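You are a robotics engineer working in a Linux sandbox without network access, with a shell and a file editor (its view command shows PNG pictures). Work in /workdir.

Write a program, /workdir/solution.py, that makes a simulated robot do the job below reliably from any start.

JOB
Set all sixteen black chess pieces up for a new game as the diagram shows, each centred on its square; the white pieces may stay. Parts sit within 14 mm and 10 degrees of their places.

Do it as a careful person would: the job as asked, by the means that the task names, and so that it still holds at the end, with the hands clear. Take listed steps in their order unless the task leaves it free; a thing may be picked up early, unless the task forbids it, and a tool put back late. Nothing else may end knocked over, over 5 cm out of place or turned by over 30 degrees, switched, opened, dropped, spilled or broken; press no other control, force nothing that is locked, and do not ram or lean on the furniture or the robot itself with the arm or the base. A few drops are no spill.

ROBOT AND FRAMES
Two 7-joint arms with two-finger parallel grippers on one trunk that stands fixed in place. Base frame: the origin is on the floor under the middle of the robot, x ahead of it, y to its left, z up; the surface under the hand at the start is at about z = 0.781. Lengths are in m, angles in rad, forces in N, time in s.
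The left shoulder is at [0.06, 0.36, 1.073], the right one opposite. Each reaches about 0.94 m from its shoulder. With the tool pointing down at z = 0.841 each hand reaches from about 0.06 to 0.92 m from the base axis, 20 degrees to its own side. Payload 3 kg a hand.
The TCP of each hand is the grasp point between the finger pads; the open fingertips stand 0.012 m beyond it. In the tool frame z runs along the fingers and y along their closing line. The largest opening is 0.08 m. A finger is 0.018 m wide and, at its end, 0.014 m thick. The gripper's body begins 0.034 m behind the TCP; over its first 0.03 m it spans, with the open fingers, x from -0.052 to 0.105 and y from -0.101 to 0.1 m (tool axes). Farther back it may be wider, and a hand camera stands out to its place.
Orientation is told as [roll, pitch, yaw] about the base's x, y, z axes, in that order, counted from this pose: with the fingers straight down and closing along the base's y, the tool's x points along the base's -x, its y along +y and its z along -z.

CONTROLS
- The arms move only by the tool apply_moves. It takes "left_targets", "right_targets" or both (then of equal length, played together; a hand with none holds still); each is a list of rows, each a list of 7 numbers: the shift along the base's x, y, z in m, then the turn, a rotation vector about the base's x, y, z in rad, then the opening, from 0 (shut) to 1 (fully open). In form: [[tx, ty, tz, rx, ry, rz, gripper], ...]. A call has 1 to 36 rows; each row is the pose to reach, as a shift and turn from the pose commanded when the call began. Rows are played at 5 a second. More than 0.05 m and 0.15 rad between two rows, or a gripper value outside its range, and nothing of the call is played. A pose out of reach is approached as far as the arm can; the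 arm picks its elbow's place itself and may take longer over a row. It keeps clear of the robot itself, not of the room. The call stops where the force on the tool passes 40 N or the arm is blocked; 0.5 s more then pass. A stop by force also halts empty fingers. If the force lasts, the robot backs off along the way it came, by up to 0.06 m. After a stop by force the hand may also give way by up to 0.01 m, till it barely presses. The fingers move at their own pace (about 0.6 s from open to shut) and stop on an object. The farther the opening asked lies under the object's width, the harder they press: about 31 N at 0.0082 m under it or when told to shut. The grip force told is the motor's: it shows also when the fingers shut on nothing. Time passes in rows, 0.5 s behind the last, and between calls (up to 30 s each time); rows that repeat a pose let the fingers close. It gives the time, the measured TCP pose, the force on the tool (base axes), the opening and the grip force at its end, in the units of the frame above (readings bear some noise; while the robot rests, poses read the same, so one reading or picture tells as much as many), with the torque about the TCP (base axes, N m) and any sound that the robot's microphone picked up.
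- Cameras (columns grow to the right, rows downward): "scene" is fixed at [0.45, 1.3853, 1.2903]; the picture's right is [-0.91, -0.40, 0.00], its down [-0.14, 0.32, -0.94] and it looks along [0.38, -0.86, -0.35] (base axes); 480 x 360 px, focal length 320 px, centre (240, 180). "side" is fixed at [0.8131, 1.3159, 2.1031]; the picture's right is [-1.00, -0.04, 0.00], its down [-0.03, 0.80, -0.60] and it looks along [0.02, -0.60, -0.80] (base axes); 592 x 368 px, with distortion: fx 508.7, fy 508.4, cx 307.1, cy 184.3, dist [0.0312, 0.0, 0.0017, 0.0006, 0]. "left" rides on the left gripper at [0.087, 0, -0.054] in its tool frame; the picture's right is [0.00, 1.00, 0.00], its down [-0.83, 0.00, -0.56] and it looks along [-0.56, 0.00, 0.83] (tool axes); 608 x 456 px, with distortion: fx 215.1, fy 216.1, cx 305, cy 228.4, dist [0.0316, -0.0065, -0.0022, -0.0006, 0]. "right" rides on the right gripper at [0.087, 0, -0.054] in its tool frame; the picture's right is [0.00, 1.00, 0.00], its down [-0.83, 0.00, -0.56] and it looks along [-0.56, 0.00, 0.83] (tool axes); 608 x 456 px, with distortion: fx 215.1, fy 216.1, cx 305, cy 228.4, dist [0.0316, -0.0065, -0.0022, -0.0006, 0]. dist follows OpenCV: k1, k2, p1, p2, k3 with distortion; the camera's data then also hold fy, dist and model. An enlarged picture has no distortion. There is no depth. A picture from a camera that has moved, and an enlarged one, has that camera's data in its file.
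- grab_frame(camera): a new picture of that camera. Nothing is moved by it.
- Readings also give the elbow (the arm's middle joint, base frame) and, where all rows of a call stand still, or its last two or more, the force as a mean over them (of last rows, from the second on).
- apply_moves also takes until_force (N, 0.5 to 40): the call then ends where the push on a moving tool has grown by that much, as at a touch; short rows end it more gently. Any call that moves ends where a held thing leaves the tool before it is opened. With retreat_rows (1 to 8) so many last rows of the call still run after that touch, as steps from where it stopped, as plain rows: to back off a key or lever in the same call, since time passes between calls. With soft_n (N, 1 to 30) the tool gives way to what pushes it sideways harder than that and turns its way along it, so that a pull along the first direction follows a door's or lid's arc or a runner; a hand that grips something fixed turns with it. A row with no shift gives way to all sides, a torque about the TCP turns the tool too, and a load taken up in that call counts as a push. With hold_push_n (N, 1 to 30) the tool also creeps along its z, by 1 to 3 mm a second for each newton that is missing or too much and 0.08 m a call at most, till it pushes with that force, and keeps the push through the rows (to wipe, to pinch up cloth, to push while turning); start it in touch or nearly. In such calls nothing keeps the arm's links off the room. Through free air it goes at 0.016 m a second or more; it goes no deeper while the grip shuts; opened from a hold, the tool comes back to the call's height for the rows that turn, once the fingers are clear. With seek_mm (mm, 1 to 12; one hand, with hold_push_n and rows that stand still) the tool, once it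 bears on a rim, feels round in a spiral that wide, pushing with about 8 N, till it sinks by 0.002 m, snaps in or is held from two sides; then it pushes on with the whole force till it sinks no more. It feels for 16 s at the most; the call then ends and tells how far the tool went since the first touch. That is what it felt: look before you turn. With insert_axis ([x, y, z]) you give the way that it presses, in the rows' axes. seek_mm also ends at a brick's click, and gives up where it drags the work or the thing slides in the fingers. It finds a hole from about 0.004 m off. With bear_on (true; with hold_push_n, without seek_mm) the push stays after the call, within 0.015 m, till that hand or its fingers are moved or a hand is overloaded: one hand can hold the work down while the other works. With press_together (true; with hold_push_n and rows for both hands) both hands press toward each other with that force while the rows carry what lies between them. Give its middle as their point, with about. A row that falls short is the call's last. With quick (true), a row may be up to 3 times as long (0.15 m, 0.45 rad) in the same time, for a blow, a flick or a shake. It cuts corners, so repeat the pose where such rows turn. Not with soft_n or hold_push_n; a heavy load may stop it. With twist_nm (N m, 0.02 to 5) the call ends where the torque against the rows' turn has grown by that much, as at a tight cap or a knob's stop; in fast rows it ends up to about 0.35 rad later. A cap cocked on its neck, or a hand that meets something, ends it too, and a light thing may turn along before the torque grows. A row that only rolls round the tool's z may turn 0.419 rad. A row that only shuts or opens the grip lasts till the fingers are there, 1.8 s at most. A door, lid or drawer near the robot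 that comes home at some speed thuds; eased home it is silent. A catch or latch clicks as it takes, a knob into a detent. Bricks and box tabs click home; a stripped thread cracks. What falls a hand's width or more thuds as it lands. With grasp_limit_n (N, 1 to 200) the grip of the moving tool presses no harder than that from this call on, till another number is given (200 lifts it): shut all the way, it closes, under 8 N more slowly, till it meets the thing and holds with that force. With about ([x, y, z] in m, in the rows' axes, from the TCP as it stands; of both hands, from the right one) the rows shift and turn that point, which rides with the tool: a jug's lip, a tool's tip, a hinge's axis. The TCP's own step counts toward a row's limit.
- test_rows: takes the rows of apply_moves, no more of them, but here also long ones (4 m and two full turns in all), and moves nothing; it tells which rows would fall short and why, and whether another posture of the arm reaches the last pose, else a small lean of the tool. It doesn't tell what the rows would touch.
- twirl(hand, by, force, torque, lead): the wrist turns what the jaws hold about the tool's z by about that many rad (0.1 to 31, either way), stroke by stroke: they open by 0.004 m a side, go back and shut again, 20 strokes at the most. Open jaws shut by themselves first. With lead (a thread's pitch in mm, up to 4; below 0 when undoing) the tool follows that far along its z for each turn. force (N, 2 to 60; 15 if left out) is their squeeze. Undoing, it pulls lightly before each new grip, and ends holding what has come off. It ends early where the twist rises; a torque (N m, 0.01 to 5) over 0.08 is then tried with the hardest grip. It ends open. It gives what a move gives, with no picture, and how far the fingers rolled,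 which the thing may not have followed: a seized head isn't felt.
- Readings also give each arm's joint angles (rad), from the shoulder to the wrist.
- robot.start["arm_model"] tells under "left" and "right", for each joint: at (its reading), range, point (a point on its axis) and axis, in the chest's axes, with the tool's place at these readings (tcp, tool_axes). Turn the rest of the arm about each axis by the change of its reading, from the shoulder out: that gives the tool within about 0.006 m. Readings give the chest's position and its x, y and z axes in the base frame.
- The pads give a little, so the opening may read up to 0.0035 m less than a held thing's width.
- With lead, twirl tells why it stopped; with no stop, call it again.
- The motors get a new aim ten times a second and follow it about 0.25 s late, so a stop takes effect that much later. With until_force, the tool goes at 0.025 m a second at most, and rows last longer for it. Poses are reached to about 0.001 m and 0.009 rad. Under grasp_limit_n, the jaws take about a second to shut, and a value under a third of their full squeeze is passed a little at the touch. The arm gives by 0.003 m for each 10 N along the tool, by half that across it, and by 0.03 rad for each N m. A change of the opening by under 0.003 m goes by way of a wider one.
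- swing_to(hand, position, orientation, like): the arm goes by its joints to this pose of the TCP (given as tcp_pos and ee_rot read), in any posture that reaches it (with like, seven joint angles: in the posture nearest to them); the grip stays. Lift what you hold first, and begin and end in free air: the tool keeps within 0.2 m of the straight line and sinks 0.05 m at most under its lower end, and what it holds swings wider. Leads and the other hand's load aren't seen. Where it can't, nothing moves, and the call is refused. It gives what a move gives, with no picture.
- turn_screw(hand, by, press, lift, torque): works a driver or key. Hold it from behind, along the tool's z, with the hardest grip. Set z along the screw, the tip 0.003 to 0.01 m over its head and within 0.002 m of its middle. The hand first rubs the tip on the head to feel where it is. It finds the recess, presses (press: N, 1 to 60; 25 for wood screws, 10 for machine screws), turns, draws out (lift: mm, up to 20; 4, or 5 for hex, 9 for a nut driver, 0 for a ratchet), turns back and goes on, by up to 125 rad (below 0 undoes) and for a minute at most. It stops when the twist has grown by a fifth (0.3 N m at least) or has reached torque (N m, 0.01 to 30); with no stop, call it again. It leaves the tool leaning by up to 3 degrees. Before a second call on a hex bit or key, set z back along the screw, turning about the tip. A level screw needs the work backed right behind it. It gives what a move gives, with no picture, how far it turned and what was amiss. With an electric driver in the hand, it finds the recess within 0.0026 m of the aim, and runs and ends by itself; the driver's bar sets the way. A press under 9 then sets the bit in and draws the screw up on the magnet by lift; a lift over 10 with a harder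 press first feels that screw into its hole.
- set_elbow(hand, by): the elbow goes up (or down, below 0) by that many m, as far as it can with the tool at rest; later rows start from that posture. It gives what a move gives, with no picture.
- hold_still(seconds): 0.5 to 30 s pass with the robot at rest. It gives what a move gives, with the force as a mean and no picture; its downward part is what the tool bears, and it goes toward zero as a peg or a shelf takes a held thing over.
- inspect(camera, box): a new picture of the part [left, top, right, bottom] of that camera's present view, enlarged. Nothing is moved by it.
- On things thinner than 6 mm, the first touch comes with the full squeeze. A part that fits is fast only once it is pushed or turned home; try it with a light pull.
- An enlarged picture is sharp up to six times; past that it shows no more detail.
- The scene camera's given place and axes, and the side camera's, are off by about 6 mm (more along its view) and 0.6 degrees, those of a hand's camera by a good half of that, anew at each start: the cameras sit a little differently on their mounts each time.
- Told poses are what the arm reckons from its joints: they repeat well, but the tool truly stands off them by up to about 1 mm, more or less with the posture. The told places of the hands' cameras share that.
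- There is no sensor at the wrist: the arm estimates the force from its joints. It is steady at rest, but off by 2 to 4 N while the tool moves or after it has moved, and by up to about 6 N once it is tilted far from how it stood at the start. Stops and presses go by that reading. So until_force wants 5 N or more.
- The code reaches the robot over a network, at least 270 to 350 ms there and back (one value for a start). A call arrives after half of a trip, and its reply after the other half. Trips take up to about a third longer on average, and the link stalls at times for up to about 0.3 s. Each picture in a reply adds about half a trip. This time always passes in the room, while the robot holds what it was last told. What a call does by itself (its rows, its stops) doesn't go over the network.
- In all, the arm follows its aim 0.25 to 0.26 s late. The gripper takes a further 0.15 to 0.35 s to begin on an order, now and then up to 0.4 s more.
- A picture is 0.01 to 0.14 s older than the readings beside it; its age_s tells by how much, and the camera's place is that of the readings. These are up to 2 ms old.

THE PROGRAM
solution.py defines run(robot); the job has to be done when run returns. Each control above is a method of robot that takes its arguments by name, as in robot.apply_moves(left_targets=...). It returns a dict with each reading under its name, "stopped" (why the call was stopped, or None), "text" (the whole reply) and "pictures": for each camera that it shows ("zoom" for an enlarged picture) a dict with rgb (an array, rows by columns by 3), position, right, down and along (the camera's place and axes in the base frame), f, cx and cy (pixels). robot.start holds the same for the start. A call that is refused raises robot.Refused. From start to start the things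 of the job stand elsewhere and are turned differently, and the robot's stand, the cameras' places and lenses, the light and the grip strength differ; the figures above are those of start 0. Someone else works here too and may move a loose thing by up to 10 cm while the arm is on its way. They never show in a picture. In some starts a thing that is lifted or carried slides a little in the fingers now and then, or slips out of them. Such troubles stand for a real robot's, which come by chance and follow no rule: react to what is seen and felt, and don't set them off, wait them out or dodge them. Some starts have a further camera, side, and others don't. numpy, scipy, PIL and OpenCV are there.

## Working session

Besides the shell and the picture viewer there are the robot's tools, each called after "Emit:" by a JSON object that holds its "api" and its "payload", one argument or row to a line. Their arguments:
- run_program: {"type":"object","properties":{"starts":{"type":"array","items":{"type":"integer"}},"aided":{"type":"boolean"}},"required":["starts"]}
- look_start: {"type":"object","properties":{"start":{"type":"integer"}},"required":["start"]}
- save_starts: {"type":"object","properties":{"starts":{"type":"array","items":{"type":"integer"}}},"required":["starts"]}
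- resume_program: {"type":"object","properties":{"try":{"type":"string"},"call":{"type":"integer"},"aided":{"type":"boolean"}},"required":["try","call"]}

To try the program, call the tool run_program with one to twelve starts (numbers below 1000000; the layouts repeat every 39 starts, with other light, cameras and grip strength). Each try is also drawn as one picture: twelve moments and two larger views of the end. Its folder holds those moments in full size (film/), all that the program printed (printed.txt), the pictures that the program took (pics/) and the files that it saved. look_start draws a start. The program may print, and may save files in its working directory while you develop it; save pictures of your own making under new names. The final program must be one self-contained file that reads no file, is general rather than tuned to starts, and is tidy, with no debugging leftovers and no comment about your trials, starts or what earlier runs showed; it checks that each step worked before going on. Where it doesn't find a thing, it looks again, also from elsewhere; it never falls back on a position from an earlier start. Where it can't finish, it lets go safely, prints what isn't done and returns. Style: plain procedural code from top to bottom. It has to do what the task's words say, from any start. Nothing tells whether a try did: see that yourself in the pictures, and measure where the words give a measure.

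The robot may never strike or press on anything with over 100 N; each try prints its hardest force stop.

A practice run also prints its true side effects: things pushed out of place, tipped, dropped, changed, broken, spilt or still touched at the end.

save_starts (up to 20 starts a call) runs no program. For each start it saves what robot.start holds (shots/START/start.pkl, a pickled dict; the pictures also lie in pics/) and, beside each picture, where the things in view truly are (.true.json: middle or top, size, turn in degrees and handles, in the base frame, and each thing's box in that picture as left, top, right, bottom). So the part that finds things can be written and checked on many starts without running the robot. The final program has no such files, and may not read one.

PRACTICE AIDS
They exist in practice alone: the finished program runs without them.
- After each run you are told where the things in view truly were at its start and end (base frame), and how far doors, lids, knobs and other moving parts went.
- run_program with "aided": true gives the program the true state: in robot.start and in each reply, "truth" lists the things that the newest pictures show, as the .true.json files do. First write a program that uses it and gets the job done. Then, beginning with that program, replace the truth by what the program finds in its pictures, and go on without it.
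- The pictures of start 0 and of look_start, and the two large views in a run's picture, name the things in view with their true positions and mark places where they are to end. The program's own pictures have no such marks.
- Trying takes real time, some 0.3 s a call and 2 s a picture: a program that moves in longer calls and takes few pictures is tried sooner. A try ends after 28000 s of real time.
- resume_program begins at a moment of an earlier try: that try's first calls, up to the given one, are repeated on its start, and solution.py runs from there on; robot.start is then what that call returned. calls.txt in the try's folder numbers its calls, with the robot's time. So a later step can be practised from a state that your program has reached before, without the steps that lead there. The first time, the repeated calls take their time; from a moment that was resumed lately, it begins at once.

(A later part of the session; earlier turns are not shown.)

Emit:
{"api": "run_program", "payload": {
  "starts": [469002,248375,676348,863026,790461,971035,442494,708376,270585,402345,645979,918295]
}}

```text
start 469002: the program ran to its end; ended at 444 s after 196 calls; force stops 0; side effects: none; picture: runs/031_start469002/film.png
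truly, at the start (base frame, m): black rook middle [0.779, 0.069, 0.818], turned -97.0 degrees; black knight middle [0.804, 0.16, 0.82], turned 142.0 degrees; black bishop middle [0.825, 0.035, 0.824], turned 2.0 degrees; black queen middle [0.827, -0.025, 0.829], turned -49.0 degrees; black king middle [0.628, 0.105, 0.834], turned 109.0 degrees; black bishop middle [0.672, -0.103, 0.824], turned -103.0 degrees; black knight middle [0.727, -0.13, 0.82], turned -14.0 degrees; black rook middle [0.622, -0.001, 0.818], turned -108.0 degrees; black pawn middle [0.716, 0.19, 0.813], turned -87.0 degrees; black pawn middle [0.747, 0.138, 0.813], turned -56.0 degrees; black pawn middle [0.692, 0.107, 0.813], turned 111.0 degrees; black pawn middle [0.689, 0.025, 0.813], turned -141.0 degrees; black pawn middle [0.774, -0.038, 0.813], turned -88.0 degrees; black pawn middle [0.789, -0.175, 0.813], turned -31.0 degrees; black pawn middle [0.777, -0.129, 0.813], turned -97.0 degrees; black pawn middle [0.694, -0.189, 0.813], turned 7.0 degrees
truly, at the end (base frame, m): black rook middle [0.611, 0.187, 0.818], turned -142.0 degrees; black knight middle [0.611, 0.135, 0.82], turned 91.0 degrees; black bishop middle [0.612, 0.079, 0.824], turned -89.0 degrees; black queen middle [0.611, 0.028, 0.829], turned 26.0 degrees; black king middle [0.611, -0.029, 0.834], turned 109.0 degrees; black bishop middle [0.612, -0.084, 0.824], turned -103.0 degrees; black knight middle [0.611, -0.133, 0.82], turned 92.0 degrees; black rook middle [0.612, -0.191, 0.818], turned -93.0 degrees; black pawn middle [0.666, 0.188, 0.813], turned -87.0 degrees; black pawn middle [0.666, 0.133, 0.813], turned -56.0 degrees; black pawn middle [0.665, 0.082, 0.813], turned 126.0 degrees; black pawn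 middle [0.665, 0.028, 0.813], turned -141.0 degrees; black pawn middle [0.665, -0.026, 0.813], turned 137.0 degrees; black pawn middle [0.667, -0.138, 0.814], turned -46.0 degrees; black pawn middle [0.666, -0.08, 0.813], turned -157.0 degrees; black pawn middle [0.664, -0.188, 0.813], turned 7.0 degrees
All sixteen black pieces stand on their squares.

start 248375: the program ran to its end; ended at 528 s after 230 calls; force stops 0; side effects: none; picture: runs/031_start248375/film.png
truly, at the start (base frame, m): black rook middle [0.784, -0.026, 0.818], turned -77.0 degrees; black knight middle [0.791, 0.175, 0.792], turned -168.0 degrees; black bishop middle [0.84, -0.067, 0.824], turned 81.0 degrees; black queen middle [0.829, -0.123, 0.829], turned -80.0 degrees; black king middle [0.592, 0.035, 0.834], turned 52.0 degrees; black bishop middle [0.654, -0.194, 0.824], turned -87.0 degrees; black knight middle [0.709, -0.233, 0.82], turned -37.0 degrees; black rook middle [0.606, -0.106, 0.818], turned -101.0 degrees; black pawn middle [0.691, 0.078, 0.813], turned 151.0 degrees; black pawn middle [0.747, 0.049, 0.813], turned -143.0 degrees; black pawn middle [0.703, -0.018, 0.813], turned -65.0 degrees; black pawn middle [0.702, -0.067, 0.813], turned -96.0 degrees; black pawn middle [0.783, -0.113, 0.813], turned -90.0 degrees; black pawn middle [0.773, -0.289, 0.813], turned -97.0 degrees; black pawn middle [0.792, -0.239, 0.813], turned -70.0 degrees; black pawn middle [0.7, -0.364, 0.791], turned 168.0 degrees
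truly, at the end (base frame, m): black rook middle [0.61, 0.084, 0.818], turned -137.0 degrees; black knight middle [0.609, 0.035, 0.82], turned 92.0 degrees; black bishop middle [0.61, -0.022, 0.824], turned 20.0 degrees; black queen middle [0.609, -0.074, 0.829], turned -20.0 degrees; black king middle [0.612, -0.127, 0.834], turned 52.0 degrees; black bishop middle [0.612, -0.182, 0.824], turned -87.0 degrees; black knight middle [0.613, -0.235, 0.82], turned 89.0 degrees; black rook middle [0.613, -0.288, 0.818], turned -101.0 degrees; black pawn middle [0.665, 0.088, 0.813], turned 151.0 degrees; black pawn middle [0.665, 0.031, 0.813], turned -143.0 degrees; black pawn middle [0.665, -0.02, 0.813], turned -64.0 degrees; black pawn middle [0.665, -0.074, 0.813], turned -97.0 degrees; black pawn middle [0.665, -0.128, 0.813], turned -90.0 degrees; black pawn middle [0.667, -0.233, 0.814], turned -66.0 degrees; black pawn middle [0.666, -0.181, 0.813], turned -71.0 degrees; black pawn middle [0.666, -0.289, 0.813], turned 101.0 degrees
All sixteen black pieces stand on their squares.

start 676348: the program ran to its end; ended at 463 s after 196 calls; force stops 0; side effects: none; picture: runs/031_start676348/film.png
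truly, at the start (base frame, m): black rook middle [0.77, 0.009, 0.818], turned 91.0 degrees; black knight middle [0.781, 0.125, 0.82], turned 16.0 degrees; black bishop middle [0.825, -0.009, 0.824], turned -1.0 degrees; black queen middle [0.845, -0.07, 0.829], turned 5.0 degrees; black king middle [0.643, 0.054, 0.834], turned -26.0 degrees; black bishop middle [0.646, -0.135, 0.824], turned -67.0 degrees; black knight middle [0.72, -0.169, 0.82], turned -10.0 degrees; black rook middle [0.634, -0.075, 0.818], turned -85.0 degrees; black pawn middle [0.724, 0.148, 0.813], turned -83.0 degrees; black pawn middle [0.704, 0.098, 0.813], turned -94.0 degrees; black pawn middle [0.71, 0.033, 0.813], turned -113.0 degrees; black pawn middle [0.713, -0.028, 0.813], turned -94.0 degrees; black pawn middle [0.795, -0.067, 0.813], turned -37.0 degrees; black pawn middle [0.796, -0.247, 0.813], turned 127.0 degrees; black pawn middle [0.775, -0.2, 0.813], turned -102.0 degrees; black pawn middle [0.74, -0.25, 0.813], turned -91.0 degrees
truly, at the end (base frame, m): black rook middle [0.611, 0.139, 0.818], turned 75.0 degrees; black knight middle [0.611, 0.087, 0.82], turned 89.0 degrees; black bishop middle [0.612, 0.03, 0.824], turned -46.0 degrees; black queen middle [0.613, -0.022, 0.829], turned 80.0 degrees; black king middle [0.612, -0.077, 0.834], turned -26.0 degrees; black bishop middle [0.612, -0.133, 0.824], turned -67.0 degrees; black knight middle [0.611, -0.183, 0.82], turned 92.0 degrees; black rook middle [0.613, -0.24, 0.818], turned -85.0 degrees; black pawn middle [0.667, 0.14, 0.813], turned -83.0 degrees; black pawn middle [0.666, 0.085, 0.813], turned -49.0 degrees; black pawn middle [0.665, 0.031, 0.813], turned -112.0 degrees; black pawn middle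 [0.665, -0.023, 0.813], turned -94.0 degrees; black pawn middle [0.666, -0.077, 0.813], turned 83.0 degrees; black pawn middle [0.663, -0.183, 0.814], turned 111.0 degrees; black pawn middle [0.667, -0.129, 0.813], turned -101.0 degrees; black pawn middle [0.666, -0.238, 0.813], turned -91.0 degrees
All sixteen black pieces stand on their squares.

start 863026: the program ran to its end; ended at 455 s after 196 calls; force stops 0; side effects: none; picture: runs/031_start863026/film.png
truly, at the start (base frame, m): black rook middle [0.784, 0.11, 0.818], turned 16.0 degrees; black knight middle [0.768, 0.189, 0.82], turned -89.0 degrees; black bishop middle [0.826, 0.023, 0.824], turned 1.0 degrees; black queen middle [0.828, -0.047, 0.829], turned -93.0 degrees; black king middle [0.635, 0.168, 0.834], turned 161.0 degrees; black bishop middle [0.672, -0.076, 0.824], turned -166.0 degrees; black knight middle [0.716, -0.137, 0.82], turned 16.0 degrees; black rook middle [0.613, -0.021, 0.818], turned -119.0 degrees; black pawn middle [0.719, 0.189, 0.813], turned -89.0 degrees; black pawn middle [0.711, 0.135, 0.813], turned -37.0 degrees; black pawn middle [0.7, 0.053, 0.813], turned -89.0 degrees; black pawn middle [0.748, 0.024, 0.813], turned -7.0 degrees; black pawn middle [0.771, -0.035, 0.813], turned -96.0 degrees; black pawn middle [0.794, -0.186, 0.815], turned 27.0 degrees; black pawn middle [0.777, -0.132, 0.813], turned -98.0 degrees; black pawn middle [0.742, -0.213, 0.813], turned -35.0 degrees
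truly, at the end (base frame, m): black rook middle [0.61, 0.19, 0.818], turned 16.0 degrees; black knight middle [0.611, 0.138, 0.82], turned 89.0 degrees; black bishop middle [0.61, 0.082, 0.824], turned -89.0 degrees; black queen middle [0.611, 0.029, 0.829], turned -2.0 degrees; black king middle [0.612, -0.025, 0.834], turned -168.0 degrees; black bishop middle [0.612, -0.082, 0.824], turned -165.0 degrees; black knight middle [0.611, -0.133, 0.82], turned 93.0 degrees; black rook middle [0.611, -0.189, 0.818], turned -119.0 degrees; black pawn middle [0.665, 0.19, 0.813], turned -89.0 degrees; black pawn middle [0.665, 0.136, 0.813], turned -37.0 degrees; black pawn middle [0.665, 0.081, 0.813], turned -88.0 degrees; black pawn middle [0.665, 0.026, 0.813], turned -36.0 degrees; black pawn middle [0.663, -0.027, 0.813], turned 129.0 degrees; black pawn middle [0.669, -0.138, 0.814], turned 12.0 degrees; black pawn middle [0.665, -0.079, 0.813], turned -144.0 degrees; black pawn middle [0.665, -0.189, 0.813], turned -35.0 degrees
All sixteen black pieces stand on their squares.

start 790461: the program ran to its end; ended at 431 s after 191 calls; force stops 0; side effects: none; picture: runs/031_start790461/film.png
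truly, at the start (base frame, m): black rook middle [0.784, 0.152, 0.818], turned -20.0 degrees; black knight middle [0.786, 0.249, 0.82], turned 129.0 degrees; black bishop middle [0.808, 0.091, 0.824], turned 8.0 degrees; black queen middle [0.839, 0.039, 0.829], turned -85.0 degrees; black king middle [0.63, 0.154, 0.834], turned -41.0 degrees; black bishop middle [0.651, -0.041, 0.824], turned -101.0 degrees; black knight middle [0.713, -0.068, 0.82], turned -16.0 degrees; black rook middle [0.597, 0.036, 0.818], turned 130.0 degrees; black pawn middle [0.728, 0.244, 0.813], turned -60.0 degrees; black pawn middle [0.725, 0.173, 0.813], turned -85.0 degrees; black pawn middle [0.7, 0.123, 0.813], turned -90.0 degrees; black pawn middle [0.732, 0.073, 0.813], turned -84.0 degrees; black pawn middle [0.788, 0.043, 0.813], turned -98.0 degrees; black pawn middle [0.764, -0.146, 0.813], turned -86.0 degrees; black pawn middle [0.78, -0.079, 0.813], turned -103.0 degrees; black pawn middle [0.692, -0.121, 0.813], turned 17.0 degrees
truly, at the end (base frame, m): black rook middle [0.61, 0.239, 0.818], turned -51.0 degrees; black knight middle [0.612, 0.186, 0.82], turned 89.0 degrees; black bishop middle [0.61, 0.13, 0.824], turned -83.0 degrees; black queen middle [0.609, 0.077, 0.829], turned -175.0 degrees; black king middle [0.611, 0.021, 0.834], turned -42.0 degrees; black bishop middle [0.61, -0.033, 0.824], turned -101.0 degrees; black knight middle [0.61, -0.083, 0.82], turned 91.0 degrees; black rook middle [0.611, -0.141, 0.818], turned 130.0 degrees; black pawn middle [0.665, 0.238, 0.813], turned -59.0 degrees; black pawn middle [0.664, 0.184, 0.813], turned -85.0 degrees; black pawn middle [0.666, 0.129, 0.813], turned -90.0 degrees; black pawn middle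 [0.665, 0.075, 0.813], turned -99.0 degrees; black pawn middle [0.666, 0.023, 0.813], turned 67.0 degrees; black pawn middle [0.666, -0.139, 0.813], turned -86.0 degrees; black pawn middle [0.666, -0.03, 0.813], turned -102.0 degrees; black pawn middle [0.667, -0.083, 0.814], turned 17.0 degrees
All sixteen black pieces stand on their squares.

start 971035: the program ran to its end; ended at 641 s after 263 calls; force stops 0; side effects: none; picture: runs/031_start971035/film.png
truly, at the start (base frame, m): black rook middle [0.768, 0.06, 0.818], turned 93.0 degrees; black knight middle [0.786, 0.284, 0.797], turned 33.0 degrees; black bishop middle [0.818, 0.032, 0.824], turned 8.0 degrees; black queen middle [0.838, -0.029, 0.829], turned -129.0 degrees; black king middle [0.641, 0.125, 0.834], turned 91.0 degrees; black bishop middle [0.677, -0.074, 0.824], turned -89.0 degrees; black knight middle [0.701, -0.133, 0.82], turned -19.0 degrees; black rook middle [0.613, -0.055, 0.818], turned -39.0 degrees; black pawn middle [0.708, 0.177, 0.813], turned 161.0 degrees; black pawn middle [0.723, 0.128, 0.813], turned -78.0 degrees; black pawn middle [0.699, 0.083, 0.813], turned -95.0 degrees; black pawn middle [0.705, 0.034, 0.813], turned -78.0 degrees; black pawn middle [0.783, -0.026, 0.813], turned -108.0 degrees; black pawn middle [0.785, -0.206, 0.813], turned 65.0 degrees; black pawn middle [0.766, -0.151, 0.813], turned -75.0 degrees; black pawn middle [0.719, -0.189, 0.813], turned -90.0 degrees
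truly, at the end (base frame, m): black rook middle [0.61, 0.188, 0.818], turned 47.0 degrees; black knight middle [0.611, 0.138, 0.82], turned 90.0 degrees; black bishop middle [0.609, 0.081, 0.824], turned -66.0 degrees; black queen middle [0.612, 0.029, 0.829], turned -53.0 degrees; black king middle [0.61, -0.027, 0.834], turned 92.0 degrees; black bishop middle [0.611, -0.082, 0.824], turned -89.0 degrees; black knight middle [0.611, -0.131, 0.82], turned 91.0 degrees; black rook middle [0.609, -0.19, 0.818], turned -54.0 degrees; black pawn middle [0.666, 0.188, 0.813], turned 161.0 degrees; black pawn middle [0.665, 0.133, 0.813], turned -77.0 degrees; black pawn middle [0.667, 0.079, 0.813], turned -96.0 degrees; black pawn middle [0.664, 0.028, 0.813], turned -63.0 degrees; black pawn middle [0.664, -0.029, 0.813], turned 177.0 degrees; black pawn middle [0.666, -0.189, 0.813], turned 66.0 degrees; black pawn middle [0.664, -0.08, 0.813], turned -75.0 degrees; black pawn middle [0.667, -0.132, 0.814], turned -90.0 degrees
All sixteen black pieces stand on their squares.

start 442494: the program ran to its end; ended at 437 s after 197 calls; force stops 0; side effects: none; picture: runs/031_start442494/film.png
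truly, at the start (base frame, m): black rook middle [0.772, 0.142, 0.818], turned -150.0 degrees; black knight middle [0.78, 0.263, 0.82], turned -155.0 degrees; black bishop middle [0.819, 0.074, 0.824], turned -4.0 degrees; black queen middle [0.823, 0.021, 0.829], turned -63.0 degrees; black king middle [0.595, 0.208, 0.834], turned -42.0 degrees; black bishop middle [0.692, -0.027, 0.824], turned 2.0 degrees; black knight middle [0.704, -0.085, 0.82], turned -8.0 degrees; black rook middle [0.593, 0.013, 0.818], turned -109.0 degrees; black pawn middle [0.73, 0.25, 0.813], turned -86.0 degrees; black pawn middle [0.708, 0.189, 0.813], turned -76.0 degrees; black pawn middle [0.723, 0.142, 0.813], turned -100.0 degrees; black pawn middle [0.703, 0.077, 0.813], turned -77.0 degrees; black pawn middle [0.771, 0.032, 0.813], turned -84.0 degrees; black pawn middle [0.785, -0.15, 0.813], turned -104.0 degrees; black pawn middle [0.761, -0.095, 0.813], turned -88.0 degrees; black pawn middle [0.72, -0.15, 0.813], turned -90.0 degrees
truly, at the end (base frame, m): black rook middle [0.611, 0.238, 0.818], turned -135.0 degrees; black knight middle [0.611, 0.187, 0.82], turned 90.0 degrees; black bishop middle [0.611, 0.13, 0.824], turned -64.0 degrees; black queen middle [0.613, 0.077, 0.829], turned -3.0 degrees; black king middle [0.612, 0.022, 0.834], turned -42.0 degrees; black bishop middle [0.612, -0.033, 0.824], turned 2.0 degrees; black knight middle [0.611, -0.082, 0.82], turned 92.0 degrees; black rook middle [0.612, -0.14, 0.818], turned -110.0 degrees; black pawn middle [0.665, 0.239, 0.813], turned -85.0 degrees; black pawn middle [0.665, 0.184, 0.813], turned -92.0 degrees; black pawn middle [0.664, 0.131, 0.813], turned -100.0 degrees; black pawn middle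 [0.666, 0.075, 0.813], turned -77.0 degrees; black pawn middle [0.665, 0.022, 0.813], turned 156.0 degrees; black pawn middle [0.665, -0.14, 0.813], turned -134.0 degrees; black pawn middle [0.665, -0.031, 0.813], turned -88.0 degrees; black pawn middle [0.667, -0.088, 0.814], turned -91.0 degrees
All sixteen black pieces stand on their squares.

start 708376: the program ran to its end; ended at 431 s after 195 calls; force stops 0; side effects: none; picture: runs/031_start708376/film.png
truly, at the start (base frame, m): black rook middle [0.774, 0.087, 0.818], turned -97.0 degrees; black knight middle [0.78, 0.159, 0.82], turned 171.0 degrees; black bishop middle [0.824, 0.059, 0.824], turned -96.0 degrees; black queen middle [0.831, -0.034, 0.829], turned -86.0 degrees; black king middle [0.6, 0.102, 0.834], turned 107.0 degrees; black bishop middle [0.671, -0.053, 0.824], turned 173.0 degrees; black knight middle [0.727, -0.138, 0.82], turned -175.0 degrees; black rook middle [0.617, -0.036, 0.818], turned -115.0 degrees; black pawn middle [0.727, 0.199, 0.813], turned -87.0 degrees; black pawn middle [0.702, 0.134, 0.813], turned -76.0 degrees; black pawn middle [0.725, 0.091, 0.813], turned -88.0 degrees; black pawn middle [0.716, 0.028, 0.813], turned -32.0 degrees; black pawn middle [0.771, -0.006, 0.813], turned -80.0 degrees; black pawn middle [0.802, -0.212, 0.813], turned 119.0 degrees; black pawn middle [0.805, -0.132, 0.813], turned 7.0 degrees; black pawn middle [0.695, -0.207, 0.813], turned 72.0 degrees
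truly, at the end (base frame, m): black rook middle [0.611, 0.188, 0.818], turned -157.0 degrees; black knight middle [0.612, 0.136, 0.82], turned 89.0 degrees; black bishop middle [0.611, 0.082, 0.824], turned -171.0 degrees; black queen middle [0.613, 0.028, 0.829], turned -131.0 degrees; black king middle [0.611, -0.028, 0.834], turned 107.0 degrees; black bishop middle [0.612, -0.082, 0.824], turned 173.0 degrees; black knight middle [0.612, -0.134, 0.82], turned 92.0 degrees; black rook middle [0.61, -0.19, 0.818], turned -115.0 degrees; black pawn middle [0.666, 0.189, 0.813], turned -86.0 degrees; black pawn middle [0.666, 0.134, 0.813], turned -75.0 degrees; black pawn middle [0.665, 0.08, 0.813], turned -88.0 degrees; black pawn middle [0.666, 0.026, 0.813], turned -31.0 degrees; black pawn middle [0.666, -0.027, 0.813], turned 174.0 degrees; black pawn middle [0.665, -0.189, 0.813], turned 134.0 degrees; black pawn middle [0.665, -0.081, 0.813], turned 112.0 degrees; black pawn middle [0.667, -0.133, 0.814], turned 73.0 degrees
All sixteen black pieces stand on their squares.

start 270585: the program ran to its end; ended at 487 s after 213 calls; force stops 0; side effects: none; picture: runs/031_start270585/film.png
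truly, at the start (base frame, m): black rook middle [0.777, 0.082, 0.818], turned -76.0 degrees; black knight middle [0.785, 0.197, 0.82], turned -87.0 degrees; black bishop middle [0.828, 0.006, 0.824], turned 10.0 degrees; black queen middle [0.844, -0.047, 0.829], turned -92.0 degrees; black king middle [0.614, 0.133, 0.834], turned -164.0 degrees; black bishop middle [0.678, -0.064, 0.824], turned -90.0 degrees; black knight middle [0.705, -0.148, 0.82], turned -24.0 degrees; black rook middle [0.543, 0.0, 0.794], turned -92.0 degrees; black pawn middle [0.715, 0.192, 0.813], turned -92.0 degrees; black pawn middle [0.687, 0.139, 0.813], turned -9.0 degrees; black pawn middle [0.698, 0.091, 0.813], turned -78.0 degrees; black pawn middle [0.697, 0.023, 0.813], turned 97.0 degrees; black pawn middle [0.784, -0.007, 0.813], turned -91.0 degrees; black pawn middle [0.765, -0.211, 0.813], turned -136.0 degrees; black pawn middle [0.79, -0.139, 0.813], turned -99.0 degrees; black pawn middle [0.703, -0.264, 0.791], turned 8.0 degrees
truly, at the end (base frame, m): black rook middle [0.61, 0.188, 0.818], turned -122.0 degrees; black knight middle [0.611, 0.137, 0.82], turned 90.0 degrees; black bishop middle [0.608, 0.079, 0.824], turned -80.0 degrees; black queen middle [0.61, 0.027, 0.829], turned -1.0 degrees; black king middle [0.611, -0.029, 0.834], turned -164.0 degrees; black bishop middle [0.611, -0.081, 0.824], turned -90.0 degrees; black knight middle [0.61, -0.132, 0.82], turned 90.0 degrees; black rook middle [0.611, -0.189, 0.818], turned -135.0 degrees; black pawn middle [0.664, 0.189, 0.813], turned -92.0 degrees; black pawn middle [0.664, 0.136, 0.813], turned -8.0 degrees; black pawn middle [0.664, 0.081, 0.813], turned -63.0 degrees; black pawn middle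 [0.663, 0.027, 0.813], turned 97.0 degrees; black pawn middle [0.664, -0.029, 0.813], turned 164.0 degrees; black pawn middle [0.664, -0.139, 0.814], turned -137.0 degrees; black pawn middle [0.665, -0.081, 0.813], turned -99.0 degrees; black pawn middle [0.664, -0.189, 0.813], turned 176.0 degrees
All sixteen black pieces stand on their squares.

start 402345: the program ran to its end; ended at 524 s after 221 calls; force stops 0; side effects: none; picture: runs/031_start402345/film.png
truly, at the start (base frame, m): black rook middle [0.79, 0.087, 0.818], turned -95.0 degrees; black knight middle [0.765, 0.194, 0.82], turned -86.0 degrees; black bishop middle [0.83, 0.013, 0.824], turned 2.0 degrees; black queen middle [0.843, -0.047, 0.829], turned -35.0 degrees; black king middle [0.624, 0.11, 0.834], turned 173.0 degrees; black bishop middle [0.664, -0.108, 0.824], turned -19.0 degrees; black knight middle [0.727, -0.13, 0.82], turned -14.0 degrees; black rook middle [0.537, -0.035, 0.794], turned 94.0 degrees; black pawn middle [0.707, 0.203, 0.813], turned -88.0 degrees; black pawn middle [0.727, 0.122, 0.813], turned -85.0 degrees; black pawn middle [0.73, 0.075, 0.813], turned -132.0 degrees; black pawn middle [0.705, 0.021, 0.813], turned -95.0 degrees; black pawn middle [0.776, -0.004, 0.813], turned -64.0 degrees; black pawn middle [0.771, -0.196, 0.813], turned -94.0 degrees; black pawn middle [0.778, -0.133, 0.813], turned -86.0 degrees; black pawn middle [0.73, -0.199, 0.813], turned -93.0 degrees
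truly, at the end (base frame, m): black rook middle [0.61, 0.188, 0.818], turned -155.0 degrees; black knight middle [0.611, 0.139, 0.82], turned 90.0 degrees; black bishop middle [0.609, 0.081, 0.824], turned -88.0 degrees; black queen middle [0.612, 0.03, 0.829], turned 56.0 degrees; black king middle [0.609, -0.028, 0.834], turned 174.0 degrees; black bishop middle [0.61, -0.082, 0.824], turned -19.0 degrees; black knight middle [0.611, -0.131, 0.82], turned 92.0 degrees; black rook middle [0.61, -0.189, 0.818], turned 128.0 degrees; black pawn middle [0.664, 0.189, 0.813], turned -89.0 degrees; black pawn middle [0.664, 0.135, 0.813], turned -85.0 degrees; black pawn middle [0.665, 0.081, 0.813], turned -147.0 degrees; black pawn middle [0.665, 0.027, 0.813], turned -96.0 degrees; black pawn middle [0.665, -0.028, 0.813], turned -169.0 degrees; black pawn middle [0.662, -0.135, 0.814], turned -93.0 degrees; black pawn middle [0.667, -0.08, 0.813], turned -11.0 degrees; black pawn middle [0.665, -0.19, 0.813], turned -92.0 degrees
All sixteen black pieces stand on their squares.

start 645979: the program ran to its end; ended at 555 s after 233 calls; force stops 0; side effects: none; picture: runs/031_start645979/film.png
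truly, at the start (base frame, m): black rook middle [0.778, 0.137, 0.818], turned -82.0 degrees; black knight middle [0.791, 0.244, 0.82], turned -86.0 degrees; black bishop middle [0.83, 0.106, 0.824], turned 143.0 degrees; black queen middle [0.859, 0.044, 0.829], turned 115.0 degrees; black king middle [0.521, 0.197, 0.793], turned 95.0 degrees; black bishop middle [0.656, -0.041, 0.824], turned -103.0 degrees; black knight middle [0.705, -0.106, 0.82], turned 143.0 degrees; black rook middle [0.637, 0.02, 0.818], turned 8.0 degrees; black pawn middle [0.713, 0.312, 0.791], turned -165.0 degrees; black pawn middle [0.706, 0.195, 0.813], turned -49.0 degrees; black pawn middle [0.7, 0.121, 0.813], turned -101.0 degrees; black pawn middle [0.75, 0.077, 0.813], turned -28.0 degrees; black pawn middle [0.788, 0.015, 0.813], turned -85.0 degrees; black pawn middle [0.782, -0.141, 0.813], turned -91.0 degrees; black pawn middle [0.777, -0.087, 0.813], turned -72.0 degrees; black pawn middle [0.722, -0.214, 0.791], turned 7.0 degrees
truly, at the end (base frame, m): black rook middle [0.611, 0.238, 0.818], turned -82.0 degrees; black knight middle [0.61, 0.187, 0.82], turned 89.0 degrees; black bishop middle [0.609, 0.128, 0.824], turned 83.0 degrees; black queen middle [0.61, 0.074, 0.829], turned 55.0 degrees; black king middle [0.611, 0.023, 0.834], turned 3.0 degrees; black bishop middle [0.611, -0.031, 0.824], turned -103.0 degrees; black knight middle [0.611, -0.085, 0.82], turned 91.0 degrees; black rook middle [0.611, -0.14, 0.818], turned 8.0 degrees; black pawn middle [0.668, -0.087, 0.814], turned 168.0 degrees; black pawn middle [0.666, 0.239, 0.813], turned -49.0 degrees; black pawn middle [0.664, 0.184, 0.813], turned -102.0 degrees; black pawn middle [0.663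, 0.13, 0.813], turned -28.0 degrees; black pawn middle [0.663, 0.077, 0.813], turned 169.0 degrees; black pawn middle [0.666, -0.031, 0.813], turned -75.0 degrees; black pawn middle [0.664, 0.024, 0.813], turned -162.0 degrees; black pawn middle [0.665, -0.138, 0.813], turned 146.0 degrees
All sixteen black pieces stand on their squares.

start 918295: the program ran to its end; ended at 577 s after 247 calls; force stops 0; side effects: none; picture: runs/031_start918295/film.png
truly, at the start (base frame, m): black rook middle [0.799, 0.089, 0.818], turned -124.0 degrees; black knight middle [0.791, 0.163, 0.82], turned -23.0 degrees; black bishop middle [0.839, 0.026, 0.824], turned 16.0 degrees; black queen middle [0.839, -0.025, 0.829], turned -102.0 degrees; black king middle [0.593, 0.133, 0.834], turned -84.0 degrees; black bishop middle [0.671, -0.057, 0.824], turned -45.0 degrees; black knight middle [0.702, -0.12, 0.82], turned -26.0 degrees; black rook middle [0.584, -0.049, 0.818], turned 135.0 degrees; black pawn middle [0.692, 0.262, 0.791], turned 169.0 degrees; black pawn middle [0.687, 0.167, 0.813], turned 31.0 degrees; black pawn middle [0.705, 0.089, 0.813], turned -97.0 degrees; black pawn middle [0.713, 0.041, 0.813], turned -71.0 degrees; black pawn middle [0.783, -0.035, 0.813], turned -88.0 degrees; black pawn middle [0.75, -0.197, 0.813], turned 114.0 degrees; black pawn middle [0.775, -0.134, 0.813], turned -65.0 degrees; black pawn middle [0.703, -0.187, 0.813], turned -23.0 degrees
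truly, at the end (base frame, m): black rook middle [0.61, 0.19, 0.818], turned 146.0 degrees; black knight middle [0.611, 0.138, 0.82], turned 89.0 degrees; black bishop middle [0.609, 0.083, 0.824], turned -73.0 degrees; black queen middle [0.615, 0.03, 0.829], turned -27.0 degrees; black king middle [0.612, -0.027, 0.834], turned -84.0 degrees; black bishop middle [0.61, -0.082, 0.824], turned -45.0 degrees; black knight middle [0.611, -0.131, 0.82], turned 91.0 degrees; black rook middle [0.61, -0.19, 0.818], turned 135.0 degrees; black pawn middle [0.664, -0.188, 0.813], turned 146.0 degrees; black pawn middle [0.667, 0.19, 0.813], turned 31.0 degrees; black pawn middle [0.665, 0.137, 0.813], turned -97.0 degrees; black pawn middle [0.666, 0.083, 0.813], turned -71.0 degrees; black pawn middle [0.663, 0.026, 0.813], turned -178.0 degrees; black pawn middle [0.665, -0.132, 0.814], turned 115.0 degrees; black pawn middle [0.666, -0.025, 0.813], turned -80.0 degrees; black pawn middle [0.665, -0.08, 0.813], turned -21.0 degrees
All sixteen black pieces stand on their squares.
```

```bash
cd /workdir; python pat.py runs/031_*; cat pat.py; cat why.py
```

```text
start918295 .E.I.I.I.I.E.I.I.I.I.I.......I...I.........I.I......I..I......I.I......I.I.......I.I......I.I......I.I......I.I......I..I......I.I......I...I......I..I......I.I...E..I.I.I.I.E.I.I.I.I...I......I..S.I......I..I.......I.I......IE..I.I.I.I.E.I.I.I.I. [2, 12, 164, 175, 227, 238]
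start971035 .E.I.I.I.I.E.I.I.I.I.I.......I...I.......I.I......I.I......I.I......I...IE.I.I.I.I.E.I.I.I.I..IE.I.I.I.I.E.I.I.I.I..I.......I.I......I.I......I.S..I......I.I......I.I......I.I......I...I......I.I......I..I......I...I......I.I......I...I......IE.I.I.I.I.E.I.I.I.I. [2, 12, 74, 84, 96, 106, 244, 254]
import sys
for d in sys.argv[1:]:
    s=''.join({'apply_moves':'.','inspect':'I','set_elbow':'E','swing_to':'S','grab_frame':'G'}[l.split()[-1]] for l in open(d+'/calls.txt'))
    if s.count('E')>4: print(d.split('_')[-1],s, [i+1 for i,c in enumerate(s) if c=='E'])
import sys,glob,cv2,numpy as np
rows=[]
for d in sys.argv[1:]:
    s=''.join({'apply_moves':'.','inspect':'I','set_elbow':'E','swing_to':'S','grab_frame':'G'}[l.split()[-1]] for l in open(d+'/calls.txt'))
    P=sorted(glob.glob(d+'/pics/*_zoom.png'),key=lambda p:int(p.split('/')[-1].split('_')[0])); assert len(P)==s.count('I'),(len(P),s.count('I'))
    for e in [i for i,c in enumerate(s) if c=='E'][2:-2:2]:
        k=s[:e].count('I'); ims=[]
        for j in (k-2,k-1,k+1):
            im=cv2.imread(P[j]); im=np.clip(im*(150/np.percentile(im,80)),0,255).astype(np.uint8); im=cv2.resize(im,(500,375),interpolation=cv2.INTER_AREA)
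            cv2.putText(im,f"{d.split('start')[-1]} pic{j}",(5,18),0,.55,(0,0,255),2); ims.append(im)
        rows.append(np.hstack(ims))
for i in range(0,len(rows),3): cv2.imwrite(f'why{i//3}.png',np.vstack(rows[i:i+3]))
print(len(rows))
```

View /workdir/runs/031_start971035/film.png

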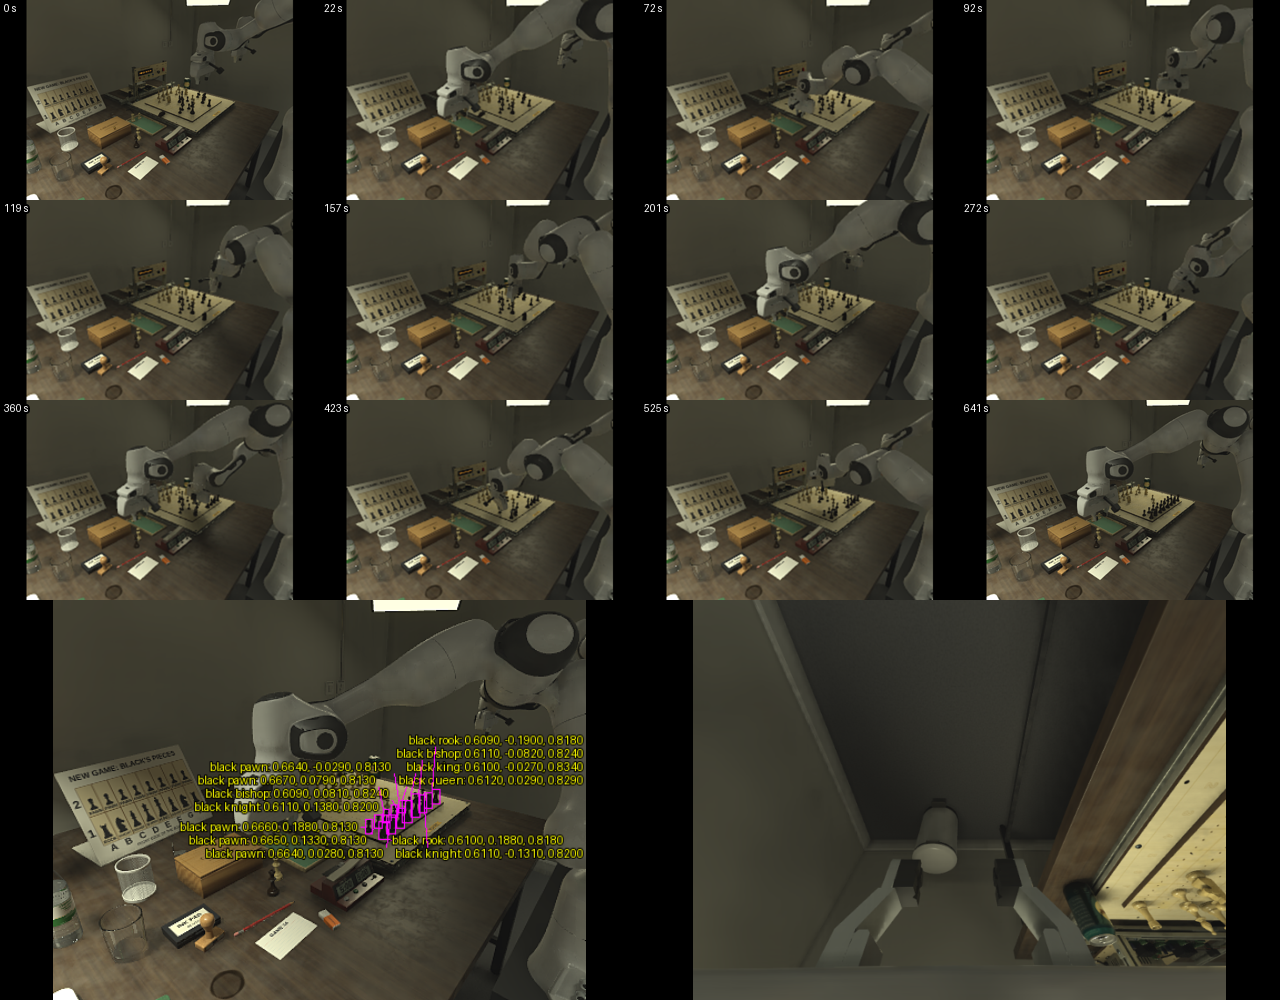

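```bash
cd /workdir; python why.py runs/031_start918295 runs/031_start971035
```

```text
3
```

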